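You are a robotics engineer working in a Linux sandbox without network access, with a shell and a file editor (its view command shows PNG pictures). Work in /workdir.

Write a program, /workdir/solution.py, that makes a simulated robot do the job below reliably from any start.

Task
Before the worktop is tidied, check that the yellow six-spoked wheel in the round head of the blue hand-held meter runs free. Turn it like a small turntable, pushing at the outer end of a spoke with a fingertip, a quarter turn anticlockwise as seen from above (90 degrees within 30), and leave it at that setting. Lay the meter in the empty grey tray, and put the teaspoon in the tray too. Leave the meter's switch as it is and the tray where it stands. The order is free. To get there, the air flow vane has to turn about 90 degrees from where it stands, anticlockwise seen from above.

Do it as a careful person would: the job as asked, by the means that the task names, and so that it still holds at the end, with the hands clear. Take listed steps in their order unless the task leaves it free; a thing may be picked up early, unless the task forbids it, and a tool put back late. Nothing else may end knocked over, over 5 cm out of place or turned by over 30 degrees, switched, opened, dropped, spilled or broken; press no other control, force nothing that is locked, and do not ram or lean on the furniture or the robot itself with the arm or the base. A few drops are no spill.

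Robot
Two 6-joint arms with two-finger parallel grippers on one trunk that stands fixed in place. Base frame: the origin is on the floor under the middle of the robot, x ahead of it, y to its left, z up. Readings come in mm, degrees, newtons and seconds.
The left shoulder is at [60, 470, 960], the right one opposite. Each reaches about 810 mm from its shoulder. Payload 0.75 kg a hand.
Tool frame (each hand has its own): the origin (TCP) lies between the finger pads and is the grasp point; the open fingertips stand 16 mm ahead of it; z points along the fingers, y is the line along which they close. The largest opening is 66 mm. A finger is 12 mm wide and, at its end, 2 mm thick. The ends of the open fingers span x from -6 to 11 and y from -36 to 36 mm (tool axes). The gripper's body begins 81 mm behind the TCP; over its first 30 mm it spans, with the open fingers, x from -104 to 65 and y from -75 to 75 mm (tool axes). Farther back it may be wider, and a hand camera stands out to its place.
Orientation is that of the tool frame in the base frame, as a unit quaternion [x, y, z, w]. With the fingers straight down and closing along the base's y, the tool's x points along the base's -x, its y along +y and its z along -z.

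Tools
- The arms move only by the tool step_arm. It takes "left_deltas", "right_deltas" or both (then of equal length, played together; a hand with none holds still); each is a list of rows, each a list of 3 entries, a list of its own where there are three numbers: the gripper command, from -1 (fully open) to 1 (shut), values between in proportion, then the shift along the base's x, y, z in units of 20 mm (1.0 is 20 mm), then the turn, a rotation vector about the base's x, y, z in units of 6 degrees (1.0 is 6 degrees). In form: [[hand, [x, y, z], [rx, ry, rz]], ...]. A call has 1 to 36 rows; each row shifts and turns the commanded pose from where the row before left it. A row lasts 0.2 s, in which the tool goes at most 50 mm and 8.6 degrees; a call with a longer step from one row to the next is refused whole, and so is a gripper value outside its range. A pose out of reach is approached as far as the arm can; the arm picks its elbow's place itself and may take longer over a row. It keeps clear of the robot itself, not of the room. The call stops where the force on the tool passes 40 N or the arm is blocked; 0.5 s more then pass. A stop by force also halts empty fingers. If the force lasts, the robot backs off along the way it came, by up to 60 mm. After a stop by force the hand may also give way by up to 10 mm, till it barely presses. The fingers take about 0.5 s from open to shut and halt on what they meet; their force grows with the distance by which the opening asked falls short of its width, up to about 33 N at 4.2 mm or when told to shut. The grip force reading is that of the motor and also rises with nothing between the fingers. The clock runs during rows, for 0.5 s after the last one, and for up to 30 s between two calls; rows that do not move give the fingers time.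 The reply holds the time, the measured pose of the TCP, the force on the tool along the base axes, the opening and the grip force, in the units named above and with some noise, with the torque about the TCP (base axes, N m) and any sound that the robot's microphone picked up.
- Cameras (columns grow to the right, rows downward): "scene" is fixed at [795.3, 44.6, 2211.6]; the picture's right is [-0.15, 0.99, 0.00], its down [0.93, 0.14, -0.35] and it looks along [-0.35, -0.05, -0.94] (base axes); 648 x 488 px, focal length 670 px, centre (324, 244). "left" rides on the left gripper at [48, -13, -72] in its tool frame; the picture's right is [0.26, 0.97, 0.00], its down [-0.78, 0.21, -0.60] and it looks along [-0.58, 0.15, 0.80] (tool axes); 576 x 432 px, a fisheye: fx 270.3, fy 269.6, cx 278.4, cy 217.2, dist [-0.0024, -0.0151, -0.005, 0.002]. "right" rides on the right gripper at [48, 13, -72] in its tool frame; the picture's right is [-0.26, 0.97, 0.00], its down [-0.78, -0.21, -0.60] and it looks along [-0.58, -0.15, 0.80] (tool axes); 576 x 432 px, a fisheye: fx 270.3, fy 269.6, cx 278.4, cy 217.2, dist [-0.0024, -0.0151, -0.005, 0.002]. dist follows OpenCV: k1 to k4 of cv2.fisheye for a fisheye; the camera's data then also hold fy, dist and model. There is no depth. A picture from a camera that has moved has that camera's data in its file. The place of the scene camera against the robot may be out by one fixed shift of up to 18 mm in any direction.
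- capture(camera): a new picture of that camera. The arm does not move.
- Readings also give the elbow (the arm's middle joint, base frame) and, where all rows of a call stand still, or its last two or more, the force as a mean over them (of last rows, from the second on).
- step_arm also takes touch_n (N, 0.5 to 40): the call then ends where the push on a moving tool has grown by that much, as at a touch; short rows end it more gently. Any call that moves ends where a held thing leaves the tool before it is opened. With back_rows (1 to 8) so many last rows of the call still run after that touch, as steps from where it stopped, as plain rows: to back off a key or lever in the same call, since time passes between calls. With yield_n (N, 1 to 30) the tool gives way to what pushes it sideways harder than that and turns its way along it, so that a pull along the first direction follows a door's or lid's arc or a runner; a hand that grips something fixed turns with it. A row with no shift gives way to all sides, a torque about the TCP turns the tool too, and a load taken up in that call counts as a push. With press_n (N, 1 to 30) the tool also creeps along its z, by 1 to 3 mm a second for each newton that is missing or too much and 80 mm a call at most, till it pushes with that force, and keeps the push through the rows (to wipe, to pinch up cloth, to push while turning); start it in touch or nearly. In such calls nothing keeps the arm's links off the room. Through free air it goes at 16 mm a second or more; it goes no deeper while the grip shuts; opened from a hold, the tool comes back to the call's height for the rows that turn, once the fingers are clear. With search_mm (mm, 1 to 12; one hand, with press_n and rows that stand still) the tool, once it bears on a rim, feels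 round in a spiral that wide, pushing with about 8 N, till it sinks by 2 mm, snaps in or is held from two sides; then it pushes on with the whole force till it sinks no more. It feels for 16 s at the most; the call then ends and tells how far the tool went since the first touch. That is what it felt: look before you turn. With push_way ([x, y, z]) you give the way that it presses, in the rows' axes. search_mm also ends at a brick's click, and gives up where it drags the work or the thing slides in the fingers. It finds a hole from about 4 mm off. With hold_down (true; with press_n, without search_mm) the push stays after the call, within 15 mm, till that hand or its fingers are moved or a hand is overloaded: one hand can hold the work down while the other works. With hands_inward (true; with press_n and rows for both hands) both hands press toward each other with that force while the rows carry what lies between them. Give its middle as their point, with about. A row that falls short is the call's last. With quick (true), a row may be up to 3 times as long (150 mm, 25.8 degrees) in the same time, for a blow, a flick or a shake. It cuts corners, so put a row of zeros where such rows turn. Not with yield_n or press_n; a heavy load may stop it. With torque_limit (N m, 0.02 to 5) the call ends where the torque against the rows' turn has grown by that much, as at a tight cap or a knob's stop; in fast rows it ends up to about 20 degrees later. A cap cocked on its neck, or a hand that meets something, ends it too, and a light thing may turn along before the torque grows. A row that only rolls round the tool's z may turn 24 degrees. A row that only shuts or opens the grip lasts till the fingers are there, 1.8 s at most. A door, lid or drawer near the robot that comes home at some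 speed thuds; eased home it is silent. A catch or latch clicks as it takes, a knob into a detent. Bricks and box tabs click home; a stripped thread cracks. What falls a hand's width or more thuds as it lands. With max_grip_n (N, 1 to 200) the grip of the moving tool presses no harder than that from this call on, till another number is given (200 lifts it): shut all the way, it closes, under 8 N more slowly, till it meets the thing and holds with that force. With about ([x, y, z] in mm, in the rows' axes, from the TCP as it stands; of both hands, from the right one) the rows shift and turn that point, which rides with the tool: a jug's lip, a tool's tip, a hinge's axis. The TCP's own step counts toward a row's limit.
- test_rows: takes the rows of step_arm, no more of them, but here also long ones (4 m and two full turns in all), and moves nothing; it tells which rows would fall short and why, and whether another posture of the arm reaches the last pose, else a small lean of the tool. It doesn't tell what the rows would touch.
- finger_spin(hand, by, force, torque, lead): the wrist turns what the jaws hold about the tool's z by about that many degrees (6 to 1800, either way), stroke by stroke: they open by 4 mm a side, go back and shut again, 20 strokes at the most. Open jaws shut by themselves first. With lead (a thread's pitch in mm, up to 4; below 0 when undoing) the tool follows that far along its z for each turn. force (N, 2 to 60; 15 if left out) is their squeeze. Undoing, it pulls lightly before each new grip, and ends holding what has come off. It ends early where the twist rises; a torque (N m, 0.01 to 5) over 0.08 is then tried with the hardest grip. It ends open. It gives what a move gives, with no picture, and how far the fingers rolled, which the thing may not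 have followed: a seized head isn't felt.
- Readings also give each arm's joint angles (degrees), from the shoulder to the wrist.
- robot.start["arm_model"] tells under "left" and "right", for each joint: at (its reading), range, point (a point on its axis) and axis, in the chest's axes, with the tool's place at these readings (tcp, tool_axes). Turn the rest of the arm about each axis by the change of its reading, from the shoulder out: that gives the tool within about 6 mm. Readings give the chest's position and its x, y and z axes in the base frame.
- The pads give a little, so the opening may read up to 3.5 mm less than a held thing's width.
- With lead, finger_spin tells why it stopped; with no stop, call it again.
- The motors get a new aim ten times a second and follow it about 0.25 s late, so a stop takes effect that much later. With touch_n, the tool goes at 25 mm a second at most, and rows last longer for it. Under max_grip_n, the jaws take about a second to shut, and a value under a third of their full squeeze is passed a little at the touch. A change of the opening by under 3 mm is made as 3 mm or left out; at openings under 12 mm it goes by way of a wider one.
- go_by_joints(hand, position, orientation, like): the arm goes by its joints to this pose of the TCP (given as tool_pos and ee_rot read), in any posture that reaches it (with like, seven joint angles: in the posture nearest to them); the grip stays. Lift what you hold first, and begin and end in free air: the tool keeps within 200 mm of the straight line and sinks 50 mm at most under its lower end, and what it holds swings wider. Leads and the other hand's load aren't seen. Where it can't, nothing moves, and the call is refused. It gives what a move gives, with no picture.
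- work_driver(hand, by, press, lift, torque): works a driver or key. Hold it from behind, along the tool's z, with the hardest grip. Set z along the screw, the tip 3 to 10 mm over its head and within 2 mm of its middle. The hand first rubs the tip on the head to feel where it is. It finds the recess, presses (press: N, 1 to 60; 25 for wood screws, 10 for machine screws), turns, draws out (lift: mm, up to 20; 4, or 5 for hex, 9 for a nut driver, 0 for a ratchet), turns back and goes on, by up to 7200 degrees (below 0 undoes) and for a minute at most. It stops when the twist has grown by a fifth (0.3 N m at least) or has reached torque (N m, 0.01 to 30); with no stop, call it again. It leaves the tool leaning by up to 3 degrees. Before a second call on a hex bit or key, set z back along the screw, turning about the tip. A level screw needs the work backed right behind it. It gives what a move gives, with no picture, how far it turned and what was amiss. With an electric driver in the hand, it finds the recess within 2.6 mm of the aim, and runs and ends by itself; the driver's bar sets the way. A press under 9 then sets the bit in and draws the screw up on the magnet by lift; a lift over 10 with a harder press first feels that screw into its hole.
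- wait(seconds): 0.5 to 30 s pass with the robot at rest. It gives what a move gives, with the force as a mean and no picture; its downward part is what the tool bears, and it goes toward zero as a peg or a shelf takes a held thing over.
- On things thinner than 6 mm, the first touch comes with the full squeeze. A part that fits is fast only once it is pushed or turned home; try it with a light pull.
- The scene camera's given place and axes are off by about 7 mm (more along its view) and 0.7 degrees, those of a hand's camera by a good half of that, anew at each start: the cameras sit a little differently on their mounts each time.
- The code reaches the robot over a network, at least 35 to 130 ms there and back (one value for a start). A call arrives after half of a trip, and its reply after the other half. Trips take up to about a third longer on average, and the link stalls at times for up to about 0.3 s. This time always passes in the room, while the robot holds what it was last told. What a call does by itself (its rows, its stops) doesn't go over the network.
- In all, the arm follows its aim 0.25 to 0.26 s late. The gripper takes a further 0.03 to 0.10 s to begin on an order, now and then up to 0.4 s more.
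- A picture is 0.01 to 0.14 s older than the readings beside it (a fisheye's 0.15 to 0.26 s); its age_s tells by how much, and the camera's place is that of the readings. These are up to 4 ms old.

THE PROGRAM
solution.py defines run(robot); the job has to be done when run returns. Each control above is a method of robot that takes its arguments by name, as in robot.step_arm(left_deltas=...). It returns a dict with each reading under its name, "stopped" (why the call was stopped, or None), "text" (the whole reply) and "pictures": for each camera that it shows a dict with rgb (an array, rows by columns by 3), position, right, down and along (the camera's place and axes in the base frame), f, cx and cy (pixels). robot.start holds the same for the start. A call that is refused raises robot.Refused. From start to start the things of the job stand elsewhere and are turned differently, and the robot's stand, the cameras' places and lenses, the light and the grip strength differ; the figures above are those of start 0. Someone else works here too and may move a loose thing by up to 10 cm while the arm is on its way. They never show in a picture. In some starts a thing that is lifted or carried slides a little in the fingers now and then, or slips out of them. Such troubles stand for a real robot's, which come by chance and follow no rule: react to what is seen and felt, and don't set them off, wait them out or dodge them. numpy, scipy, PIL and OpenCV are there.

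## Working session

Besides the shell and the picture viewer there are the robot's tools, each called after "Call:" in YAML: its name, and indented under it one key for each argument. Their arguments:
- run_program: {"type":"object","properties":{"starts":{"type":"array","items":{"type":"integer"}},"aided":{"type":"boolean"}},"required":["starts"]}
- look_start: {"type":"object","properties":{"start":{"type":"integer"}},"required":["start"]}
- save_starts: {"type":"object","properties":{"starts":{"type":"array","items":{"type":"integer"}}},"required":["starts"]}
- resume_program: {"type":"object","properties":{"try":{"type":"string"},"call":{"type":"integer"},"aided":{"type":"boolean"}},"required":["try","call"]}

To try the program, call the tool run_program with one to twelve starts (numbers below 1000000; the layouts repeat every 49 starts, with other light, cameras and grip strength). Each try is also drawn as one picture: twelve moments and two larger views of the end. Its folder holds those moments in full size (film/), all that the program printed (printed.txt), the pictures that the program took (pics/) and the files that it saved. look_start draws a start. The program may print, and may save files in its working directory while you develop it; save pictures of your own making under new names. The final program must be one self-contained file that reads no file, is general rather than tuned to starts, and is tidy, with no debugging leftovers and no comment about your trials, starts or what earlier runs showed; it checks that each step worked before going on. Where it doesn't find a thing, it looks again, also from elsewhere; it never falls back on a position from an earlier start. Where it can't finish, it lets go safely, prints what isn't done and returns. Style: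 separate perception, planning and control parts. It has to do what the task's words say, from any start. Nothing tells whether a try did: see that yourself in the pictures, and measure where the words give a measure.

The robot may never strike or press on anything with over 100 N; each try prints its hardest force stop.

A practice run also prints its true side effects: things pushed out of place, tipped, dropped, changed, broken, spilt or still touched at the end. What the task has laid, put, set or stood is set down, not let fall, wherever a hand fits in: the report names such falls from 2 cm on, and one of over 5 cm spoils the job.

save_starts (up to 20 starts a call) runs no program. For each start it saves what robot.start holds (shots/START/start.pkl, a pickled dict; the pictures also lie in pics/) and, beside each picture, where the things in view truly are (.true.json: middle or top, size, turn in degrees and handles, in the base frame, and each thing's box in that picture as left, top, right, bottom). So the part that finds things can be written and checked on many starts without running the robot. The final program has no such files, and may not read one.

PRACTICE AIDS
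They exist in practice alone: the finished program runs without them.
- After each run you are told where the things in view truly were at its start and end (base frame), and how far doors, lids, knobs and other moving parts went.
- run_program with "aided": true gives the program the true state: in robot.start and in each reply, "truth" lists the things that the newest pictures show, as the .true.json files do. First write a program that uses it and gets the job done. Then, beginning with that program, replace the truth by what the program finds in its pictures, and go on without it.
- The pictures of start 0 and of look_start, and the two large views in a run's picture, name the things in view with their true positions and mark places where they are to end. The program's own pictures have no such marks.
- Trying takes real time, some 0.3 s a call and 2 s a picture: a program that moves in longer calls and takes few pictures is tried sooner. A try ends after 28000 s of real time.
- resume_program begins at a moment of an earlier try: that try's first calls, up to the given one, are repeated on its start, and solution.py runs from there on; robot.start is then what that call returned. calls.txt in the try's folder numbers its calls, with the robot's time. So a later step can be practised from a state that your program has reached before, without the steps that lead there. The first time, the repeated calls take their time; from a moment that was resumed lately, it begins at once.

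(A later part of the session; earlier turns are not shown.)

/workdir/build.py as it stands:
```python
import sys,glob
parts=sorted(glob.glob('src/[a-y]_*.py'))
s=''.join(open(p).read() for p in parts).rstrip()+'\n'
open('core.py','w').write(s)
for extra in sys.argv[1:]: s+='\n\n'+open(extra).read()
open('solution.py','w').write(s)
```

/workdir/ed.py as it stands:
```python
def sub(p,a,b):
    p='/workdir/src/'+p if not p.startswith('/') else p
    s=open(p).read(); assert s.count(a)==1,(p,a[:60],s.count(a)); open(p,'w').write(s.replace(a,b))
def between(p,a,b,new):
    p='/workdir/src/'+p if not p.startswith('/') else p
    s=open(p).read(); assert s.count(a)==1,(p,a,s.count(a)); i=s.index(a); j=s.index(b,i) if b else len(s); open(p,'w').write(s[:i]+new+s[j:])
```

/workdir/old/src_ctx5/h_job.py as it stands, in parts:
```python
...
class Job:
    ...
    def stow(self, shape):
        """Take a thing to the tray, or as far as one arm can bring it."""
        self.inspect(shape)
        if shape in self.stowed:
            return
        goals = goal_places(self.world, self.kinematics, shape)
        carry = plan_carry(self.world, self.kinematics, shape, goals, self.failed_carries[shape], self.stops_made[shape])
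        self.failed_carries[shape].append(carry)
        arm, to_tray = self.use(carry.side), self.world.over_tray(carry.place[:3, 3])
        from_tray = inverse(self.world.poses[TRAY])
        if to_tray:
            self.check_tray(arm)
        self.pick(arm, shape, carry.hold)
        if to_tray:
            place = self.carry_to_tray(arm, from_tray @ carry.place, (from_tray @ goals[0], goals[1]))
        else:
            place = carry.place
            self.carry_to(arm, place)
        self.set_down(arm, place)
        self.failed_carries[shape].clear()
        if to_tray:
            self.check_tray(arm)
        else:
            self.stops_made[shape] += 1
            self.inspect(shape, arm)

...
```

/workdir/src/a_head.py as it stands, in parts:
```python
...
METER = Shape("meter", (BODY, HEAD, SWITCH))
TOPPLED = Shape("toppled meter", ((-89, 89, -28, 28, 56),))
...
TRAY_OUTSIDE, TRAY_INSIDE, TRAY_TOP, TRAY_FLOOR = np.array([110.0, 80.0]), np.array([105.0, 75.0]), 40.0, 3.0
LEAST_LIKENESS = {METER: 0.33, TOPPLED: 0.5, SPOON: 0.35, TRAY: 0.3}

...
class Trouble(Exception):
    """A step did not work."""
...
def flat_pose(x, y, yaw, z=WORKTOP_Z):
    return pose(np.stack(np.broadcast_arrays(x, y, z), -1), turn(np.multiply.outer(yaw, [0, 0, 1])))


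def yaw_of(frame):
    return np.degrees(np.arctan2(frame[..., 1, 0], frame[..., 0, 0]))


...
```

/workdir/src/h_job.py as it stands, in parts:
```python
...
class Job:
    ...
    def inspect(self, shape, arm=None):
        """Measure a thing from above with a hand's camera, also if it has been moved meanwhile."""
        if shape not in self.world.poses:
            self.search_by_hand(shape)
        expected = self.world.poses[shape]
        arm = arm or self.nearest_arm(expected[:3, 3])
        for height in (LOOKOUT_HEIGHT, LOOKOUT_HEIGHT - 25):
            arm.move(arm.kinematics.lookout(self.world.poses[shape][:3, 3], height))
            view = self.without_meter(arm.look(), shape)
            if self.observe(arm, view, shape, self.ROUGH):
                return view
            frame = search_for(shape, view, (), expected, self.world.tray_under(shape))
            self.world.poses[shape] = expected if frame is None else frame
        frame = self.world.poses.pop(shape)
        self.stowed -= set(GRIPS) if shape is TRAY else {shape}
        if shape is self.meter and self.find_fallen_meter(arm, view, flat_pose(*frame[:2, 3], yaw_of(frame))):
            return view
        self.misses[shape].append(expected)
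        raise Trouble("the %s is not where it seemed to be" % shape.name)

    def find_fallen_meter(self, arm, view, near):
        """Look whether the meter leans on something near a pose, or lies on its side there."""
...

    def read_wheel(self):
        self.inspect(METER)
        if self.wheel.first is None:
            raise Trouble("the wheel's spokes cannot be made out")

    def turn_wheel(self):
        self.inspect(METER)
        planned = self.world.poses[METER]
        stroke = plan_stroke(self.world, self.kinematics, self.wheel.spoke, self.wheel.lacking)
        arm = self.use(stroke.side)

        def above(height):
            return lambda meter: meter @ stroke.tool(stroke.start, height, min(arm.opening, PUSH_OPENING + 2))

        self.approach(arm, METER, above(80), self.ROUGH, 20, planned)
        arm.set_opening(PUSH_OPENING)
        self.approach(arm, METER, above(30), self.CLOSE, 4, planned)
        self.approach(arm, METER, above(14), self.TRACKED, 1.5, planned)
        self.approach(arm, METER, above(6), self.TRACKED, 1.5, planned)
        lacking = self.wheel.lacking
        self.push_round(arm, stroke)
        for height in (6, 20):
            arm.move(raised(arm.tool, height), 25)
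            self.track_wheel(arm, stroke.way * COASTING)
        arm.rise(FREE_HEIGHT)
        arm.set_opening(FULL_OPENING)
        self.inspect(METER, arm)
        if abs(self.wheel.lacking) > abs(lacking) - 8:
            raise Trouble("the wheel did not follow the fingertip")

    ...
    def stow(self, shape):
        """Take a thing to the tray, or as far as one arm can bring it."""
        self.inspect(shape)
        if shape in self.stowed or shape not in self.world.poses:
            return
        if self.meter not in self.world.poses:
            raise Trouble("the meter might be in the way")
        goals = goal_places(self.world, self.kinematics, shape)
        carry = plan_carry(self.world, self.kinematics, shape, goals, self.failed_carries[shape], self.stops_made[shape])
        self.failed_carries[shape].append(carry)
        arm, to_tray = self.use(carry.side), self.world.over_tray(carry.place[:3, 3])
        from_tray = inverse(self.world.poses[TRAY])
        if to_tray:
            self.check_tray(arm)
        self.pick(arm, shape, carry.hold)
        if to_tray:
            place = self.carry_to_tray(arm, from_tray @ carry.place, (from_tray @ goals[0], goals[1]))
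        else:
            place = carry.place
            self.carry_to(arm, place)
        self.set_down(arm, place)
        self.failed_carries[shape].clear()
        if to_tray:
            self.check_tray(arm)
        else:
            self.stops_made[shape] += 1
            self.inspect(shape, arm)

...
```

```bash
cd /workdir && cat src/b_view.py
```

```text
# ======================================================================================
# Perception
# ======================================================================================

class View:
    """A picture with its camera's pose, and the part of it that nothing known hides."""

    def __init__(self, picture, camera=None):
        if camera is None:
            axes = np.array([picture["right"], picture["down"], picture["along"]]).T
            camera = pose(picture["position"], Rotation.from_matrix(axes).as_matrix())
        self.picture, self.camera = picture, camera
        self.fisheye = picture.get("model") == "fisheye"
        self.focal = np.array([picture["f"], picture.get("fy", picture["f"])])
        self.centre = np.array([picture["cx"], picture["cy"]])
        self.rgb = cv2.GaussianBlur(np.asarray(picture["rgb"], np.float32), (0, 0), 0.7)
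        rows, columns = self.rgb.shape[:2]
        self.free = np.zeros((rows, columns), np.uint8)
        self.free[4:-4, 4:-4] = 1
        if self.fisheye:
            self.free &= cv2.circle(np.zeros_like(self.free), (columns // 2, rows // 2), int(0.478 * columns), 1, -1)

    def project(self, points):
        local = apply(inverse(self.camera), points)
        if not self.fisheye:
            return self.centre + self.focal * local[..., :2] / local[..., 2:]
        radius = np.maximum(np.hypot(local[..., 0], local[..., 1]), 1e-9)
        angle = np.minimum(np.arctan2(radius, local[..., 2]), 1.5)
        bent = angle * np.polyval([*self.picture["dist"][::-1], 1.0], angle ** 2)
        return self.centre + self.focal * local[..., :2] * (bent / radius)[..., None]

    def scale(self, point):
        """Pixels to a millimetre at a point."""
        return self.focal[0] / np.linalg.norm(point - self.camera[:3, 3], axis=-1)

    def covered_by(self, points):
        """The part of the picture that a convex body with these corners covers."""
        hull = cv2.convexHull(self.project(points).round().astype(np.int32))
        return cv2.fillConvexPoly(np.zeros_like(self.free), hull, 1)

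    def hide(self, points):
        self.free = self.free & ~cv2.dilate(self.covered_by(points), np.ones((5, 5)))

    def floor_of(self, tray):
        """This view with all but the tray's floor left out."""
        view, (x, y) = copy.copy(self), TRAY_INSIDE - 3
        for height in (TRAY_FLOOR, TRAY_TOP):
            view.free = view.free & self.covered_by(apply(tray, border(-x, x, -y, y, [height], 20)))
        return view

    def hide_fingers(self, tool, opening):
        for sign, height in itertools.product((1, -1), range(0, 80, 10)):
            piece = apply(tool, np.r_[finger_corners(height, opening, sign), finger_corners(height + 10, opening, sign)])
            if apply(inverse(self.camera), piece)[:, 2].min() > 8:
                self.hide(piece)

    def hide_thing(self, shape, frame):
        self.hide(apply(frame, np.concatenate([border(*box[:4], (0, box[4]), 20) for box in shape.boxes])))

    def at(self, image, points):
        """An image's values where these points appear."""
        pixels = np.clip(self.project(points) + 0.5, 0, np.array(image.shape[1::-1]) - 1).astype(int)
        return image[pixels[..., 1], pixels[..., 0]]

    def sees(self, points):
        return self.at(self.free, points) > 0

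    @cached_property
    def wood(self):
        """The worktop's colour in this picture."""
        red, green, blue = self.rgb.transpose(2, 0, 1)
        warmth = (red - blue) / (red + blue + 8)
        wooden = (warmth > 0.1) & (warmth < 0.45) & (green > 50)
        return np.median(self.rgb[wooden], 0) if wooden.sum() > 500 else np.array([150.0, 124.0, 90.0])

    @cached_property
    def tint(self):
        """Blueness beside the worktop: wood is near 0, grey near 0.5, blue over 1, yellow under -1."""
        logs = np.log((self.rgb + 6) / (self.wood + 6))
        return logs[..., 2] - logs[..., 0]

    @cached_property
    def shade(self):
        """Brightness beside the worktop's."""
        return self.rgb[..., 1] / self.wood[1]

    @cached_property
    def woodiness(self):
        return ramp(self.tint, 0.34, 0.18) * ramp(self.tint, -0.8, -0.5)


class Pattern:
    """What a thing looks like. Each part is (points, an image that should be 1 where they appear,
    weight). The first few parts (round_parts) lie round the anchor, however the thing is turned."""

    def __init__(self, view, anchor, parts, round_parts=1):
        self.view, self.anchor, self.round_parts = view, np.asarray(anchor, float) * [1, 1, 0], round_parts
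        self.parts = [(points, np.where(view.free, image, np.nan), weight) for points, image, weight in parts]

    def likeness(self, frames, unseen, parts=None):
        """How well the picture fits each pose, from 0 to 1; unseen is what a hidden point counts."""
        return np.prod([np.nan_to_num(self.view.at(image, apply(frames, points)), nan=unseen).mean(-1) ** weight
                        for points, image, weight in self.parts[:parts]], axis=0)

    def refine(self, guess, spread, unseen=0.5):
        """The best pose near a guess, and its likeness. spread is how far off the guess may be, in
        shifts along and turns about its own axes."""
        random, spread = np.random.default_rng(0), np.asarray(spread, float)
        changes = random.uniform(-1, 1, (3000, 6))
        for _ in range(7):
            frames = nudged(guess, changes * spread)
            scores = self.likeness(frames, unseen)
            order = np.argsort(-scores * np.exp(-0.03 * (changes ** 2).sum(1)))
            best = changes[order[:30]]
            scatter = 1.5 * np.cov(best.T) + 1e-4 * np.eye(6)
            changes = np.r_[best, random.multivariate_normal(best.mean(0), scatter, 500)]
        return frames[order[0]], scores[order[0]]

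    def search(self, spots, avoid=(), unseen=0.25):
        """The best pose with the anchor near one of the spots and away from the poses to avoid,
        and its likeness."""
        spots = spots[self.view.sees(spots) & (self.view.scale(spots) > 0.3)]
        if not len(spots):
            return None, 0.0
        scores = self.likeness(pose(spots - self.anchor), unseen, self.round_parts)
        spots = spots[np.argsort(-scores)[:min((scores >= 0.5 * scores.max()).sum() + 100, 2500)]]
        frames = (pose(spots)[:, None] @ flat_pose(0, 0, np.arange(0, 360, 6.0), 0)).reshape(-1, 4, 4)
        frames = frames @ pose(-self.anchor)
        scores = np.concatenate([self.likeness(some, unseen) for some in np.array_split(frames, 30)])
        for place in avoid:
            scores[distance(frames, place) < 35] = 0
        found = []
        for _ in range(3):
            frame = frames[scores.argmax()]
            scores[distance(frames, frame) < 35] = 0
            found.append(self.refine(frame, [8, 8, 10, 0, 0, 6], unseen))
        return max(found, key=lambda result: result[1])


def meter_pattern(view, glare=0.0):
    """glare is how much a wheel counts that the light has robbed of its colour."""
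    blue, yellow = ramp(view.tint, 0.62, 0.9), glare + (1 - glare) * ramp(view.tint, -0.25, -0.55)
    angles = np.arange(0, 360, 20.0)
    wheel = HUB + np.concatenate([radius * heading(angles + radius) for radius in (4, 9, 13)])
    ring = HUB * [1, 1, 0] + [0, 0, RING_TOP] + 25.7 * heading(angles)
    body = grid((-82, -70, -58, -46, -34, -18, 17, 28), (-21, -15, 15, 21), [BODY[4]])
    around = np.r_[border(-95, 95, -33, 33, (0, 24), 24), grid((-9, 0, 8), (-17, -6, 6, 17), [BODY[4]])]
    return Pattern(view, HUB, [(wheel, yellow, 1), (ring, ramp(view.tint, 0.3, 0.8), 0.7), (body, blue, 1),
                               (around, 1 - blue, 1)], 2)


def toppled_pattern(view):
    """The meter on its side shows as a plain blue bar."""
    blue = ramp(view.tint, 0.62, 0.9)
    top = grid((-25, -10, 10, 25, -80, -65, -45, 45, 65, 80), (-7, 0, 7), (28, 48))
    return Pattern(view, (0, 0, 0), [(top[:24], blue, 1), (top[24:], blue, 1),
                                     (border(-100, 100, -32, 32, (10, 50), 20), 1 - blue, 1)])


def tray_sides(eye):
    """Each side of the tray: the ends of its rim, its outward direction and whether an eye at this
    point of the tray's frame sees the wall from outside."""
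    corners = np.r_[TRAY_OUTSIDE, TRAY_TOP] * np.array([[1, -1, 1], [1, 1, 1], [-1, 1, 1], [-1, -1, 1]])
    for index, outward in enumerate(heading(np.arange(0, 360, 90.0))):
        yield corners[[index, (index + 1) % 4]], outward, (eye - corners[index]) @ outward > 0


def tray_pattern(view, guess=None):
    grey = ramp(view.shade, 0.27, 0.42) * ramp(view.shade, 1.25, 1.0) * (1 - view.woodiness)
    floor = np.concatenate([radius * heading(np.arange(0, 360, 30.0)) for radius in (25, 60)]) + [0, 0, TRAY_TOP]
    eye = np.zeros(3) if guess is None else apply(inverse(guess), view.camera[:3, 3])
    inside, around = [], []
    for ends, outward, facing in tray_sides(eye):
        rim = np.linspace(*ends, 10)[1:-1]
        for margin in (3, 9, 15):
            inside.extend(rim - margin * outward)
            around.extend(rim * [1, 1, not facing] + margin * outward)
    return Pattern(view, (0, 0, 0), [(floor, 0.4 + 0.6 * grey, 1), (np.array(inside), 1 - view.woodiness, 3),
                                     (np.array(around), view.woodiness, 1)])


def steel_on_wood(view, window):
    """Polished steel lacks the colour of the wood round it."""
    ground = cv2.medianBlur(view.rgb.astype(np.uint8), window).astype(np.float32)
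    red, blue = ground[..., 0], ground[..., 2]
    wood_red, _, wood_blue = view.wood
    on_wood = (red - blue) / (red + blue + 8) > 0.3 * (wood_red - wood_blue) / (wood_red + wood_blue + 8)
    colour = np.maximum(red - blue, 0.15 * (wood_red - wood_blue))
    return ramp((view.rgb[..., 0] - view.rgb[..., 2]) / colour, 0.88, 0.5) * on_wood


def steel_in_tray(view, window):
    """Polished steel shows as streaks that are lighter than the floor on both sides."""
    light = np.log(view.rgb[..., 1] + 15)
    darkest = ndimage.minimum_filter(np.where(view.free, light, np.inf), window // 3)
    floor = ndimage.maximum_filter(np.where(view.free, darkest, 0), window // 3)
    return ramp(ndimage.grey_closing((light - floor) * view.free, window // 12), 0.18, 0.38)


def spoon_pattern(view, near, tray=None):
    """The spoon near a point on the worktop, or in a tray."""
    window = 2 * int(np.clip(30 * view.scale(near), 8, 60)) + 1
    view = view if tray is None else view.floor_of(tray)
    steel = (steel_on_wood if tray is None else steel_in_tray)(view, window) * ramp(np.abs(view.tint), 1.1, 0.8)
    angles, xs = np.arange(0, 360, 20.0), np.linspace(-67, 20, 16)
    bowl = BOWL + np.concatenate([share * BOWL_HALF * heading(angles) for share in (0.4, 0.85)])
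    middle = np.c_[xs, 0 * xs, np.interp(xs, (-70, 0, 25), (2, 11, 10))]
    width = np.outer(np.interp(xs, (-40, 10), (4.2, 2.1)), (0, 1, 0))
    handle = np.r_[middle - 0.5 * width, middle + 0.5 * width]
    around = np.r_[middle + width + (0, 4, 0), middle - width - (0, 4, 0), grid((-75, -80), (-2, 2), [2]),
                   BOWL + (BOWL_HALF + (4, 4, 0)) * heading(np.arange(-150, 151, 20.0))]
    plain = (1 - steel) * (view.woodiness if tray is None else 1)
    return Pattern(view, BOWL, [(bowl, steel, 1), (handle, steel, 1), (around, plain, 2)])


class Outline:
    """Points on a thing's edges, each with the edge's direction, its outward side and the
    index of the picture channel that drops across it."""

    def __init__(self):
        self.points, self.tangents, self.outward = np.empty((3, 0, 3))
        self.channel = np.empty(0, int)

    def add(self, points, tangents, outward, channel):
        self.points = np.r_[self.points, points]
        self.tangents = np.r_[self.tangents, np.broadcast_to(tangents, points.shape)]
        self.outward = np.r_[self.outward, np.broadcast_to(outward, points.shape)]
        self.channel = np.r_[self.channel, np.full(len(points), channel)]

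    def add_line(self, start, end, outward, channel, count):
        start, end = np.asarray(start, float), np.asarray(end, float)
        shares = np.linspace(0.12, 0.88, count)[:, None]
        self.add(start + shares * (end - start), unit(end - start), outward, channel)

    def in_picture(self, view, frame):
        """Pixels of the points, and the outward normals of the edges there."""
        pixels = view.project(apply(frame, self.points))
        along = view.project(apply(frame, self.points + 0.1 * self.tangents)) - pixels
        normals = unit(along[:, ::-1] * [1, -1])
        outward = view.project(apply(frame, self.points + 0.1 * self.outward)) - pixels
        return pixels, normals * np.where((normals * outward).sum(1) < 0, -1, 1)[:, None]

    def profiles(self, channels, pixels):
        """Channel values at pixels, which are indexed by the outline's points first."""
        values = np.zeros(pixels.shape[:-1])
        for index in np.unique(self.channel):
            chosen = pixels[self.channel == index]
            values[self.channel == index] = ndimage.map_coordinates(
                channels[index], [chosen[..., 1], chosen[..., 0]], order=1, mode="nearest")
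        return values


def fit_outline(view, channels, model, showing, spread, reaches, contrast):
    """Fit a model to the picture's edges.

    model(change) gives an outline and its pose, showing(outline, pose) the points that are in sight.
    spread is the change to be expected in each parameter, reaches are the search distances in
    pixels, round by round. Returns the change and which points lie on an edge.
    """
    spread = np.asarray(spread, float)
    change = np.zeros(len(spread))

    def pixels_at(values):
        outline, frame = model(values)
        return view.project(apply(frame, outline.points))

    for reach in reaches:
        outline, frame = model(change)
        pixels, normals = outline.in_picture(view, frame)
        offsets = np.arange(-reach - 0.75, reach + 0.76, 0.25)
        values = outline.profiles(channels, pixels[:, None] + offsets[:, None] * normals[:, None])
        drops, offsets = values[:, :-6] - values[:, 6:], offsets[3:-3]
        best = (drops * (1 - 0.4 * (offsets / reach) ** 2)).argmax(1)
        near = np.abs(offsets - offsets[best, None]) <= 1.5
        peak = np.where(near, drops, 0).max(1)
        weights = np.where(near, np.maximum(drops - 0.7 * peak[:, None], 0), 0)
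        misses = (weights * offsets).sum(1) / np.maximum(weights.sum(1), 1e-9)
        found = showing(outline, frame) & (peak > contrast) & (np.abs(misses) < reach - 0.25)
        slopes = np.stack([((pixels_at(change + 0.01 * step) - pixels) * normals).sum(1) / 0.01
                           for step in np.eye(len(spread))], 1)
        step, noise = np.zeros(len(spread)), max(0.5, reach / 4)
        for _ in range(6):
            trust = found / (noise ** 2 + (misses - slopes @ step) ** 2)
            step = np.linalg.solve(slopes.T @ (slopes * trust[:, None]) + np.diag(spread ** -2),
                                   slopes.T @ (trust * misses) - change / spread ** 2)
        change = change + step
    return change, found & (np.abs(misses - slopes @ step) < 1.0)


def edge_scores(view, channels, outline, frames, showing, limit):
    """How well the outline lies on edges at each of several nearby poses."""
    _, normals = outline.in_picture(view, frames[len(frames) // 2])
    pixels = view.project(apply(frames, outline.points)).swapaxes(0, 1)
    drops = (outline.profiles(channels, pixels - 2 * normals[:, None])
             - outline.profiles(channels, pixels + 2 * normals[:, None]))
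    return np.clip(drops[showing], -limit, limit).mean(0) / limit


def nominal_mount(side):
    position, right, along = (np.array(vector) for vector in CAMERA_MOUNT[side])
    return pose(position, Rotation.from_matrix(np.c_[right, np.cross(along, right), along]).as_matrix())


def measure_mount(picture, side):
    """The hand camera's pose in the tool frame, from the outline of the open fingers.
    Also returns the share of that outline that was found."""
    outline = Outline()
    heights = np.linspace(1.5, 24, 14)[:, None]
    for sign in (1, -1):
        pad = sign * (FULL_OPENING / 2 - TIP_INSET)
        for corner, slope, outward in (([TIP_X[1], sign * 35.3, TIP_Z], [0.21, sign * 0.42, -1], [1, 0, 0]),
                                       ([TIP_X[0], pad, TIP_Z], [-0.35, sign * 0.1, -1], [-1, -sign, 0])):
            outline.add(corner + heights * slope, slope, outward, 0)
        outline.add_line([TIP_X[0] + 1, pad, TIP_Z], [TIP_X[1] - 1, pad, TIP_Z], [0, -sign, 1], 0, 7)
    view = View(picture, nominal_mount(side))
    darkness = -view.rgb.max(2)
    everywhere = np.ones(len(outline.points), bool)
    frames = pose(grid(np.arange(-9, 9.1, 0.75), np.arange(-7.5, 7.6, 0.75), np.arange(-10, 10.1, 2)))
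    start = frames[edge_scores(view, [-np.log(25 - darkness)], outline, frames, everywhere, 0.6).argmax()]
    eye = view.camera[:3, 3]
    change, found = fit_outline(view, [darkness], lambda values: (outline, nudged(start, values, eye)),
                                lambda *_: everywhere, [3, 3, 3, 0.15, 0.15, 0.15], (5, 3, 2, 2), 12)
    return inverse(nudged(start, change, eye)) @ view.camera, found.mean()
```

```bash
cd /workdir && cat src/c_meter.py src/e_kin.py; cat inject.py trace.py; cat sm.sh ev.sh tr.sh
```

```text
DISPLAY, SPOKES, RING_INSIDE, RING_OUTSIDE = range(4)


def meter_outline(wheel):
    outline = Outline()
    (x0, x1), half, z = DISPLAY_X, DISPLAY_HALF_WIDTH, BODY[4] + 0.3
    for x, sign in ((x0, -1), (x1, 1)):
        outline.add_line([x, -half, z], [x, half, z], [sign, 0, 0], DISPLAY, 12)
        outline.add_line([x0, sign * half, z], [x1, sign * half, z], [0, sign, 0], DISPLAY, 8)
    for angle in wheel + np.arange(0, 360, SPOKE_PITCH):
        along, across = heading(angle), heading(angle + 90)
        end, half = HUB + SPOKE_LENGTH * along, SPOKE_HALF_WIDTH * across
        for sign in (1, -1):
            outline.add_line(HUB + 8.5 * along + sign * half, end + sign * half, sign * across, SPOKES, 5)
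        outline.add_line(end - 0.8 * half, end + 0.8 * half, along, SPOKES, 3)
    angles = np.arange(0, 360, 7.5)
    middle = np.r_[HUB[:2], RING_TOP]
    outline.add(middle + RING_INNER * heading(angles), heading(angles + 90), -heading(angles), RING_INSIDE)
    outline.add(middle + RING_OUTER * heading(angles), heading(angles + 90), heading(angles), RING_OUTSIDE)
    return outline


class MeterFit:
    """The meter's pose and its wheel's angle (known up to a spoke pitch), fitted to the edges near
    a guess. spread is how far off the guess may be in shift, tilt and yaw."""

    def __init__(self, view, guess, spread):
        self.view = view
        red, green, blue = view.rgb.transpose(2, 0, 1)
        self.channels = [red, (red + green) / 2 - 0.5 * blue, blue, blue - red]
        shift, tilt, yaw = spread
        start, wheel = self.search(guess, shift)
        first = float(np.clip(3 * view.scale(apply(start, HUB)), 3, 7))

        def model(change):
            return meter_outline(wheel + change[6]), nudged(start, change, HUB)

        change, found = fit_outline(view, self.channels, model, self.showing, [shift] * 3 + [tilt, tilt, yaw, 8],
                                    (first, first, 4, 3, 2, 2), 8)
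        outline, self.pose = model(change)
        self.wheel = wheel + change[6]
        self.found = np.bincount(outline.channel[found], minlength=4)
        self.share = found.sum() / max(self.showing(outline, self.pose).sum(), 1)
        self.wheel_seen = self.share > 0.55 and self.found[SPOKES] >= 14
        self.body_seen = self.share > 0.55 and self.found[DISPLAY] >= 14

    def showing(self, outline, frame):
        """Which outline points are hidden neither by the meter itself nor by the fingers."""
        points = outline.points
        rays = apply(inverse(frame), self.view.camera[:3, 3]) - points

        def crossing(z):
            return points + rays * ((z - points[:, 2]) / rays[:, 2])[:, None]

        under_rim = np.linalg.norm(crossing(RING_TOP)[:, :2] - HUB[:2], axis=1) > RING_INNER - 0.8
        above = crossing(BODY[4])
        under_body = (above[:, 0] < BODY[1]) & (np.abs(above[:, 1]) < BODY[3])
        wall_shows = (rays * outline.outward).sum(1) > 0.05 * rays[:, 2]
        hidden = ((outline.channel == SPOKES) & under_rim) | ((outline.channel != DISPLAY) & under_body)
        hidden |= (outline.channel == RING_OUTSIDE) & (wall_shows | (points[:, 0] < HUB[0] - 15))
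        return ~hidden & self.view.sees(apply(frame, points))

    def search(self, guess, shift):
        """The best shift of the guess and the best angle of the wheel."""
        steps = np.linspace(-1.5 * shift, 1.5 * shift, 11)
        frames = guess @ pose(grid(steps, steps, [-shift, 0, shift]))
        best = (-np.inf, guess, 0.0)
        for angle in np.arange(0, SPOKE_PITCH, 7.5):
            outline = meter_outline(angle)
            showing = self.showing(outline, guess)
            if showing.any():
                scores = edge_scores(self.view, self.channels, outline, frames, showing, 40)
                if scores.max() > best[0]:
                    best = (scores.max(), frames[scores.argmax()], angle)
        return best[1:]


class TrayFit:
    """The tray's pose, fitted to the edges near a guess. Where neither end shows, the guess stands
    for its place lengthwise."""

    def __init__(self, view, guess):
        self.view = view
        greyness = 100 * cv2.GaussianBlur(np.clip(view.tint, -0.15, 0.5), (0, 0), 0.8)
        darkness = -30 * np.log(view.shade + 0.1)
        self.channels = [greyness, darkness, greyness + darkness]
        fits = [self.fit(guess @ pose(shift)) for shift in grid((0, -12, 12), (0, -12, 12), [3])]
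        self.share, self.pose, self.found = self.fit(max(fits, key=lambda fit: fit[0])[1])
        ends, sides = self.found[::2], self.found[1::2]
        self.seen = self.share > 0.5 and ends.max() >= 5 and sides.max() >= 5
        self.sides_seen = self.share > 0.6 and sides.sum() >= 10
        if ends.max() < 5:
            self.pose = self.pose @ pose(apply(inverse(self.pose), guess[:3, 3]) * [1, 0, 0])

    def fit(self, start):
        """The share of the visible outline that lies on edges, the pose, and the points found on each side."""
        outline, sides = Outline(), []
        for index, (ends, outward, facing) in enumerate(tray_sides(apply(inverse(start), self.view.camera[:3, 3]))):
            for height, channel in ((0, 0), (1, 1)) if facing else ((1, 2),):
                outline.add_line(*(ends * [1, 1, height]), outward, channel, 24)
                sides += [index] * 24

        def showing(_, frame):
            return self.view.sees(apply(frame, outline.points))

        change, found = fit_outline(self.view, self.channels, lambda values: (outline, nudged(start, values)),
                                    showing, [6, 6, 5, 2, 2, 3], (12, 8, 5, 3, 2), 5)
        fitted = nudged(start, change)
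        return found.sum() / (showing(outline, fitted).sum() + 5), fitted, np.bincount(np.array(sides)[found], minlength=4)


# ======================================================================================
# Planning
# ======================================================================================

class Kinematics:
    """One arm's six moving joints, from the model that the robot gives.

    forward() and solve() deal in poses as the motors read them, all else in true poses. Between the
    two lie a turn about the TCP (skew) and a difference in height (sag), which the camera shows.
    """

    def __init__(self, start, side):
        model = start["arm_model"][side]
        chest = pose(start["chest position"], np.array(start["chest axes"]).T)
        self.moving = [i for i, (low, high) in enumerate(model["range"]) if high > low]
        self.rest = np.array(model["at"])[self.moving]
        self.limits = np.array(model["range"])[self.moving]
        self.points = apply(chest, model["point"])[self.moving]
        self.axes = unit(np.array(model["axis"])[self.moving] @ chest[:3, :3].T)
        self.tool = chest @ pose(model["tcp"], Rotation.from_matrix(np.array(model["tool_axes"]).T).as_matrix())
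        self.shoulder, elbow, _, wrist = self.points[1:5]
        self.hand_length = np.linalg.norm(self.tool[:3, 3] - wrist)
        self.upper_arm, self.forearm = np.linalg.norm(elbow - self.shoulder), np.linalg.norm(wrist - elbow)
        self.arm_length = self.upper_arm + self.forearm
        self.skew, self.sag = np.eye(3), np.zeros(3)

    def as_true(self, reading):
        return pose(reading[:3, 3] + self.sag, self.skew @ reading[:3, :3])

    def as_read(self, tool):
        return pose(tool[:3, 3] - self.sag, self.skew.T @ tool[:3, :3])

    def forward(self, joints):
        """The tool's pose, and how it shifts and turns for a degree of each joint."""
        chain, axes, points = np.eye(4), [], []
        for axis, point, rotation in zip(self.axes, self.points, turn(self.axes * (joints - self.rest)[:, None])):
            axes.append(chain[:3, :3] @ axis)
            points.append(apply(chain, point))
            chain = chain @ pose(point - rotation @ point, rotation)
        tool = chain @ self.tool
        return tool, np.c_[np.radians(np.cross(axes, tool[:3, 3] - np.array(points))), axes].T

    def solve(self, target, joints):
        """Joint angles for a tool pose, near the given ones."""
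        joints = np.array(joints, float)
        for _ in range(40):
            tool, slopes = self.forward(joints)
            error = np.r_[target[:3, 3] - tool[:3, 3], turn_between(tool, target)]
            step = np.linalg.solve(slopes.T @ slopes + 1e-4 * np.eye(6), slopes.T @ error)
            joints += step * min(1, 20 / max(np.abs(step).max(), 1e-9))
            if np.abs(step).max() < 1e-3:
                break
        return joints

    def wrist(self, tools):
        """Where the wrist is, seen from the shoulder."""
        return tools[..., :3, 3] - self.sag - self.hand_length * tools[..., :3, 2] @ self.skew - self.shoulder

    def slack(self, tools):
        """How far the arm is from being stretched straight at these tool poses."""
        return self.arm_length - np.linalg.norm(self.wrist(tools), axis=-1)

    def bend(self, tools):
        """The angle between the forearm and the hand at these tool poses."""
        wrist = self.wrist(tools)
        span = np.linalg.norm(wrist, axis=-1, keepdims=True)
        cosine = np.minimum((self.forearm ** 2 + span ** 2 - self.upper_arm ** 2) / (2 * self.forearm * span), 1)
        rise = np.arcsin(wrist[..., 2:] / span) - np.arccos(cosine)
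        forearm = np.cos(rise) * unit(wrist * [1, 1, 0]) + np.sin(rise) * [0, 0, 1]
        return np.degrees(np.arccos(np.clip((forearm * (tools[..., :3, 2] @ self.skew)).sum(-1), -1, 1)))

    def roll(self, tools):
        """Nearly the last joint's angle at these tool poses: 0 with the camera toward the shoulder."""
        back = self.wrist(tools) * [-1, -1, 0]
        return np.degrees(np.arctan2((back * tools[..., :3, 1]).sum(-1), (back * tools[..., :3, 0]).sum(-1)))

    def turned_for_slack(self, tools, axes, limit):
        """The poses, turned about axes through the TCP as far as it takes to reach them well, up to a limit."""
        gain = np.radians(self.hand_length) * (unit(self.wrist(tools)) * np.cross(axes, tools[..., :3, 2])).sum(-1)
        angles = np.clip(np.maximum(GOOD_SLACK - self.slack(tools), 0) * gain / (gain ** 2 + 0.5), -limit, limit)
        rotations = turn((axes * angles[..., None]).reshape(-1, 3)).reshape(axes.shape + (3,))
        return pose(tools[..., :3, 3], rotations @ tools[..., :3, :3])

    def leaned(self, tools, limit):
        """The poses, leaned toward a finger where that helps to reach them."""
        return self.turned_for_slack(tools, unit(np.cross(tools[..., :3, 1], (0, 0, 1))), limit)

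    def tipped(self, tools):
        """The poses, tipped toward the shoulder where that helps to reach them."""
        return self.turned_for_slack(tools, unit(np.cross(self.wrist(tools), (0, 0, 1))), HOVER_TIP)

    def within_reach(self, tool):
        """The pose itself or, if that is out of reach, one tipped and then drawn toward the shoulder."""
        outward = unit(self.wrist(tool) * [1, 1, 0])
        tip = max(np.clip((LEAST_SLACK - self.slack(tool)) / 3, 0, 6), self.bend(tool) - MOST_BEND)
        tool = pose(tool[:3, 3], turn(tip * np.cross(outward, (0, 0, 1))) @ tool[:3, :3])
        wrist = self.wrist(tool)
        excess = np.hypot(*wrist[:2]) - np.sqrt((self.arm_length - LEAST_SLACK) ** 2 - wrist[2] ** 2)
        return pose(-max(excess, 0) * outward) @ tool

    def path(self, start, end, step):
        """Tool poses on the straight line between two, turning the way round that the last joint allows."""
        paths = []
        for spin in wrap(yaw_of(end) - yaw_of(start)) + np.array([0, -360, 360]):
            spun = turn([0, 0, spin]) @ start[:3, :3]
            lean = turn_between(pose(rotation=spun), end)
            count = np.ceil(max(distance(start, end) / step, (abs(spin) + np.linalg.norm(lean)) / 7, 1))
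            shares = np.linspace(0, 1, int(count) + 1)[:, None]
            paths.append(pose(start[:3, 3] + shares * (end[:3, 3] - start[:3, 3]),
                              turn((shares - 1) * [0, 0, spin]) @ turn(shares * lean) @ spun))
        return next((path[1:] for path in paths if np.abs(np.diff(self.roll(path))).max() < 180), paths[0][1:])

    def lookout(self, point, height):
        """A tool pose from which the hand's camera sees a point on the worktop."""
        back = (self.shoulder - point) * [1, 1, 0]
        for away in range(0, 400, 10):
            tool = pose(np.r_[point[:2], WORKTOP_Z + height] + away * unit(back),
                        hand_down(np.degrees(np.arctan2(back[1], back[0])), min(away / 12, 20)))
            if self.slack(tool) > GOOD_SLACK:
                break
        return tool


def hand_down(yaw, pitch=0.0):
    """Tool axes with the fingers down and the camera on the side that yaw points to; pitch leans
    the hand toward that side."""
    return turn(np.multiply.outer(yaw, [0, 0, 1])) @ turn(np.multiply.outer(pitch, [0, 1, 0])) @ np.diag([1.0, -1, -1])
# development only: lose a thing once on its way over the rim
_ct=Job.carry_to_tray;_done=set()
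def _bad(s,arm,place,goals):
    shape,hold,_=s.held
    if shape in _done or shape not in LOSE:return _ct(s,arm,place,goals)
    _done.add(shape);tray=s.world.poses[TRAY]
    d=np.random.default_rng(int(abs(s.robot.start['left_tool_pos'][1])*10)).uniform(*SPAN)
    thing=arm.tool@inverse(hold);s.carry_to(arm,thing);hold=s.held.hold
    start,end=(flat_pose(*f[:2,3],yaw_of(f),WORKTOP_Z+CARRY_HEIGHT) for f in (thing,tray@place))
    path=carry_path(s.world,arm.kinematics,shape,hold,start,end)
    out=(np.abs((inverse(tray)@path@inverse(hold))[:,:2,3])-TRAY_OUTSIDE).max(1)
    k=int(np.abs(out-d).argmin())
    for piece in np.array_split(path[:k+1],1+(k+1)//8):arm.follow(piece)
    arm.set_opening(66 if shape is METER else 20,2);arm.move(raised(arm.tool,30),100);arm.set_opening(0,3)
    raise Trouble('injected at %.0f'%out[k])
Job.carry_to_tray=_bad
LOSE=(METER,);SPAN=(-35,55)
# development only
import pickle,traceback,time
np.set_printoptions(precision=1,suppress=True,linewidth=200)
_run=run
def run(robot):
    out=open('trace.txt','w');LOG=[];MOV=[];TR={};st={'t':0,'n':0}
    def P(*a): print('%5.1f #%d'%(st['t'],st['n']),*a,file=out,flush=True)
    def watch(r):
        for t in r.get('truth',[]):
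            if 'top' in t:continue
            o=TR.get(t['name']);TR[t['name']]=t
            if o and 'centre' in t and t['name'] not in ('air flow vane','air flow meter switch'):
                dd=np.array(t['centre'])-o['centre'];h=st['job'].held if 'job' in st else None
                if np.abs(dd).max()>1.5 and not(h and h.shape.name.split()[-1] in t['name']):P('  MOVED',t['name'],dd)
    class R:
        start=robot.start;Refused=robot.Refused
        def step_arm(s,**k):
            r=robot.step_arm(**k);st['t']=r['time_s'];st['n']+=1
            sd='left' if 'left_deltas' in k else 'right';st['F']=np.array(r[sd+'_contact_force'])
            MOV.append(dict(n=st['n'],side=sd,rows=k[sd+'_deltas'],stopped=r['stopped'],**{a:r[sd+'_'+a] for a in ('tool_pos','ee_rot','contact_force','wrist_torque','finger_gap','joint angles')}))
            watch(r)
            if r['stopped']:P('  STOP',r['stopped'][:110],'F',st['F'],'gap',r[sd+'_finger_gap'])
            for l in r['text'].split('\n'):
                if 'sound' in l.lower() or 'heard' in l.lower():P('  SOUND',l)
            return r
        def capture(s,camera):
            r=robot.capture(camera=camera);st['n']+=1
            watch(r);return r
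    g=globals();_m=g['measure'];_s=g['search_for']
    def truth(shape):
        t=TR.get({'meter':'air flow meter','toppled meter':'air flow meter','tray':'door kit tray','teaspoon':'teaspoon'}[shape.name])
        return '' if not t else 'TRUE %s %.0f t%s'%(np.array(t['centre']),wrap(t['yaw']+90*('meter' in shape.name)),t['tilt'])+(' w%s'%TR['air flow vane']['now'] if shape is METER and 'air flow vane' in TR else '')
    def d(f): return '%s y%.0f t%.1f'%(f[:3,3],yaw_of(f),tilt_of(f))
    info={}
    for C in (MeterFit,TrayFit):
        def w(C=C,i=C.__init__):
            def init(s,*a): i(s,*a);info['fit']='%s %.2f'%(s.found,s.share)
            C.__init__=init
        w()
    _r=Pattern.refine
    def refine(s,*a):
        r=_r(s,*a);info['lik']=max(info.get('lik',0),round(float(r[1]),2));return r
    Pattern.refine=refine
    def measure(shape,view,guess,spread,*a):
        info.clear();r=_m(shape,view,guess,spread,*a)
        LOG.append(dict(n=st['n'],shape=shape.name,picture=view.picture,camera=view.camera,free=np.packbits(view.free),guess=guess,spread=spread,args=a,pose=None if r is None else r.pose,spoke=None if r is None else r.spoke,truth=dict(TR)))
        P(' measure',shape.name,spread[0],*info.values(),'NONE' if r is None else d(r.pose)+('' if r.spoke is None else ' spoke %.1f'%r.spoke),truth(shape));return r
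    def search_for(shape,view,*a):
        info.clear();r=_s(shape,view,*a)
        if view.fisheye or r is None:LOG.append(dict(n=st['n'],shape='find'+shape.name,picture=view.picture,camera=view.camera,free=np.packbits(view.free),args=a,pose=r))
        P(' search',shape.name,*info.values(),'NONE' if r is None else d(r),truth(shape));return r
    g['measure']=measure;g['search_for']=search_for
    def wrapf(owner,name,show=None):
        f=owner[name] if isinstance(owner,dict) else getattr(owner,name)
        def h(*a,**k):
            if not show:P(name,*[getattr(x,'name',getattr(x,'side','')) for x in a[1:]])
            try:r=f(*a,**k)
            except Trouble as e:
                if not getattr(e,'shown',0):e.shown=1;P('TROUBLE',e)
                raise
            if show:P(name,show(r,*a))
            return r
        owner.__setitem__(name,h) if isinstance(owner,dict) else setattr(owner,name,h)
    for n in ('survey','turn_wheel','stow','pick','set_down','check_tray','carry_to','search_by_hand'):wrapf(Job,n)
    wrapf(Job,'touch_down',lambda r,s,arm,t:'%s F%s slack %.0f'%(arm.tool[:3,3]-t[:3,3],st['F'],arm.kinematics.slack(arm.tool)))
    _l=Arm.lower
    def lower(s,t,*a):
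        st['zs']=[s.tool[2,3]-t[2,3]];st['low']=(s,t);r=_l(s,t,*a);st['low']=None;P('  lower',r,np.array(st['zs']));return r
    Arm.lower=lower
    _pt=Arm.pass_through
    def pt(s,tools):
        _pt(s,tools)
        if st['job'].held and len(tools)>2:P('  miss',len(tools),(s.tool-s.kinematics.within_reach(tools[-1]))[:3,3])
    Arm.pass_through=pt
    _p=Arm.play
    def play(s,*a):
        _p(s,*a)
        if st.get('low'):st['zs'].append(s.tool[2,3]-st['low'][1][2,3])
    Arm.play=play
    wrapf(Job,'check_hold',lambda r,s,arm:'gap %.1f hold %s y%.0f p%.1f thing %s slack %.0f'%(arm.opening,s.held.hold[:3,3],yaw_of(s.held.hold),np.degrees(np.arcsin(-s.held.hold[2,0])),d(arm.tool@inverse(s.held.hold)),arm.kinematics.slack(arm.tool)))
    wrapf(g,'plan_stroke',lambda r,*a:(st.__setitem__('stroke',r),r)[1])
    wrapf(g,'plan_carry',lambda r,w,*a:'%s %.2f hold %s y%.0f p%.0f place %s rel %s'%(r.side,r.score,r.hold[:3,3],yaw_of(r.hold),np.degrees(np.arcsin(-r.hold[2,0])),d(r.place),d(inverse(w.poses[TRAY])@r.place)))
    _i=Job.__init__
    def init(s,r):_i(s,r);st['job']=s
    Job.__init__=init
    _n=Wheel.note
    def note(s,*a):
        _n(s,*a);j=st['job'];k=st.get('stroke');x=''
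        if k and j.arms[k.side].opening<30:
            arm=j.arms[k.side];t=apply(inverse(j.world.poses[METER])@arm.tool,k.tip(arm.opening))-HUB
            x='tip r%.1f a%.0f z%.1f F%s'%(np.hypot(*t[:2]),np.degrees(np.arctan2(t[1],t[0])),t[2],st['F'])
        if x:P('   wheel %.1f'%s.turned,x)
    Wheel.note=note
    try:_run(R())
    except Exception:
        traceback.print_exc();traceback.print_exc(file=out)
    print('t %.0f calls %d wheel %.1f'%(st['t'],st['n'],st['job'].wheel.turned))
    for e in LOG:
        p=dict(e['picture']);p['rgb']=cv2.imencode('.png',np.asarray(p['rgb']))[1];e['picture']=p
    pickle.dump(({k:v for k,v in robot.start.items() if k!='pictures'},MOV),open('mov.pkl','wb'))
    pickle.dump(LOG,open('log.pkl','wb'))
#!/bin/bash
# troubles, stops and moved things of runs
for r in runs/$1_start*; do echo "== $r $(grep -c plan_carry $r/trace.txt) carries, $(grep -c plan_stroke $r/trace.txt) strokes"; grep -h "MOVED\|TROUBLE\|SOUND\|NONE\|Error\|search_by" $r/trace.txt | grep -v "measure tray 6 \|MOVED \(teaspoon\|air flow meter\) \[ *-\?[0-4]\. *-\?[0-4]\. *-\?[0-4]\.\]\|meter 12 " | sed 's/np.float64//g; s/  */ /g; s/\(\.[0-9][0-9]\)[0-9]*/\1/g' | cut -c1-${2:-110} | head -${3:-12}; done
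#!/bin/bash
# key events of runs
for r in runs/$1_start*; do echo "== $r"; grep -h "MOVED\|plan_\|TROUBLE\|STOP\|touch_down\|SOUND\|NONE\|Error\|search_by" $r/trace.txt | grep -v "measure tray 6 " | sed 's/np.float64//g; s/  */ /g; s/\(\.[0-9]\)[0-9]*/\1/g' | cut -c1-${2:-150}; done
#!/bin/bash
# usage: tr.sh run_start [from] [to] : condensed trace
grep -v " search \|survey$\|carry_to \|   wheel " runs/$1/trace.txt | sed -n "${2:-1},${3:-999}p" | sed 's/np.float64//g; s/ measure//; s/  */ /g' | cut -c1-170
```

```bash
cd /workdir && cp -r src old/src_ctx6 && cat > e11.py <<'EOF'
from ed import *
J='src/h_job.py'
sub(J,'''        if shape is self.meter and self.find_fallen_meter(arm, view, flat_pose(*frame[:2, 3], yaw_of(frame))):
            return view
        self.misses[shape].append(expected)
''','''        if shape is self.meter and self.find_fallen_meter(arm, view, flat_pose(*frame[:2, 3], yaw_of(frame))):
            if shape is not self.meter:
                raise Trouble("the meter has rolled over")
            return view
        self.misses[shape].append(expected)
''')
sub(J,'''    def read_wheel(self):
        self.inspect(METER)
        if self.wheel.first is None:
''','''    def read_wheel(self):
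        self.inspect(self.meter)
        if self.wheel.first is None or self.meter is TOPPLED:
''')
sub(J,'''    def turn_wheel(self):
        self.inspect(METER)
''','''    def turn_wheel(self):
        self.read_wheel()
''')
sub(J,'''        if shape in self.stowed or shape not in self.world.poses:
''','''        if shape in self.stowed:
''')
sub('src/a_head.py','TOPPLED: 0.5,','TOPPLED: 0.4,')
EOF
python e11.py && python build.py trace.py inject.py && cat build.py
```

```text
Traceback (most recent call last):
  File "/workdir/e11.py", line 3, in <module>
    sub(J,'''        if shape is self.meter and self.find_fallen_meter(arm, view, flat_pose(*frame[:2, 3], yaw_of(frame))):
    ~~~^^^^^^^^^^^^^^^^^^^^^^^^^^^^^^^^^^^^^^^^^^^^^^^^^^^^^^^^^^^^^^^^^^^^^^^^^^^^^^^^^^^^^^^^^^^^^^^^^^^^^^^^^^^^^^^^^^^^
  File "/workdir/ed.py", line 3, in sub
    s=open(p).read(); assert s.count(a)==1,(p,a[:60],s.count(a)); open(p,'w').write(s.replace(a,b))
      ~~~~^^^
FileNotFoundError: [Errno 2] No such file or directory: '/workdir/src/src/h_job.py'
```

View /workdir/view/m.png

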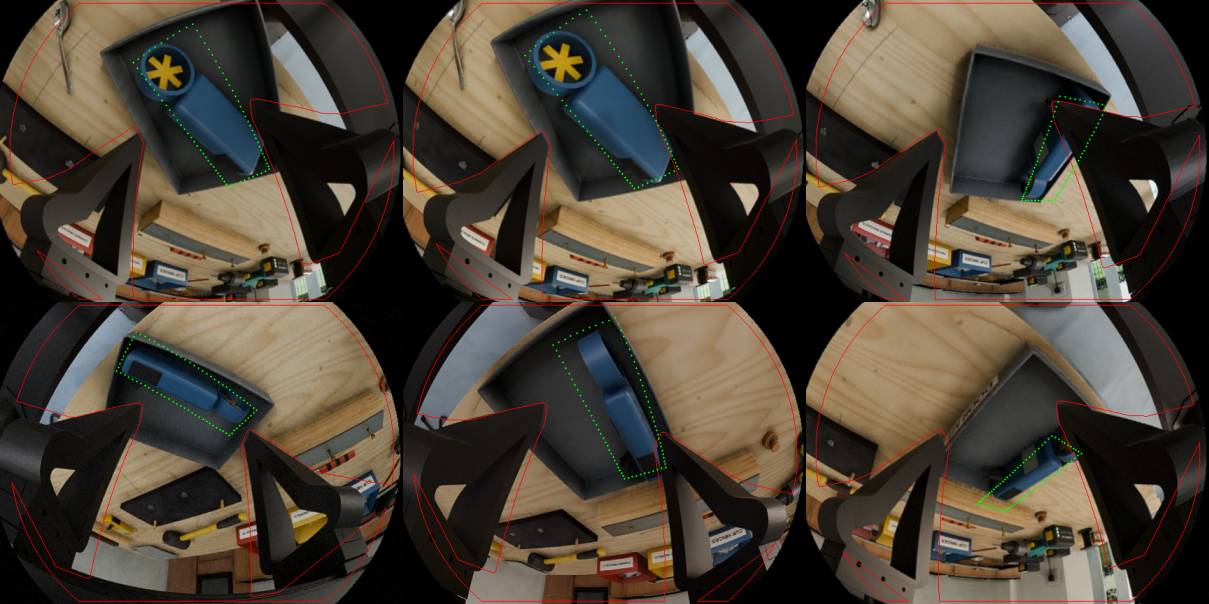

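```bash
cd /workdir && sed -i "s#'src/h_job.py'#'h_job.py'#; s#'src/a_head.py'#'a_head.py'#" e11.py && python e11.py && python build.py trace.py inject.py && cat build.py
```

```text
import sys,glob
parts=sorted(glob.glob('src/[a-y]_*.py'))
s=''.join(open(p).read() for p in parts).rstrip()+'\n'
open('core.py','w').write(s)
for extra in sys.argv[1:]: s+='\n\n'+open(extra).read()
open('solution.py','w').write(s)
```

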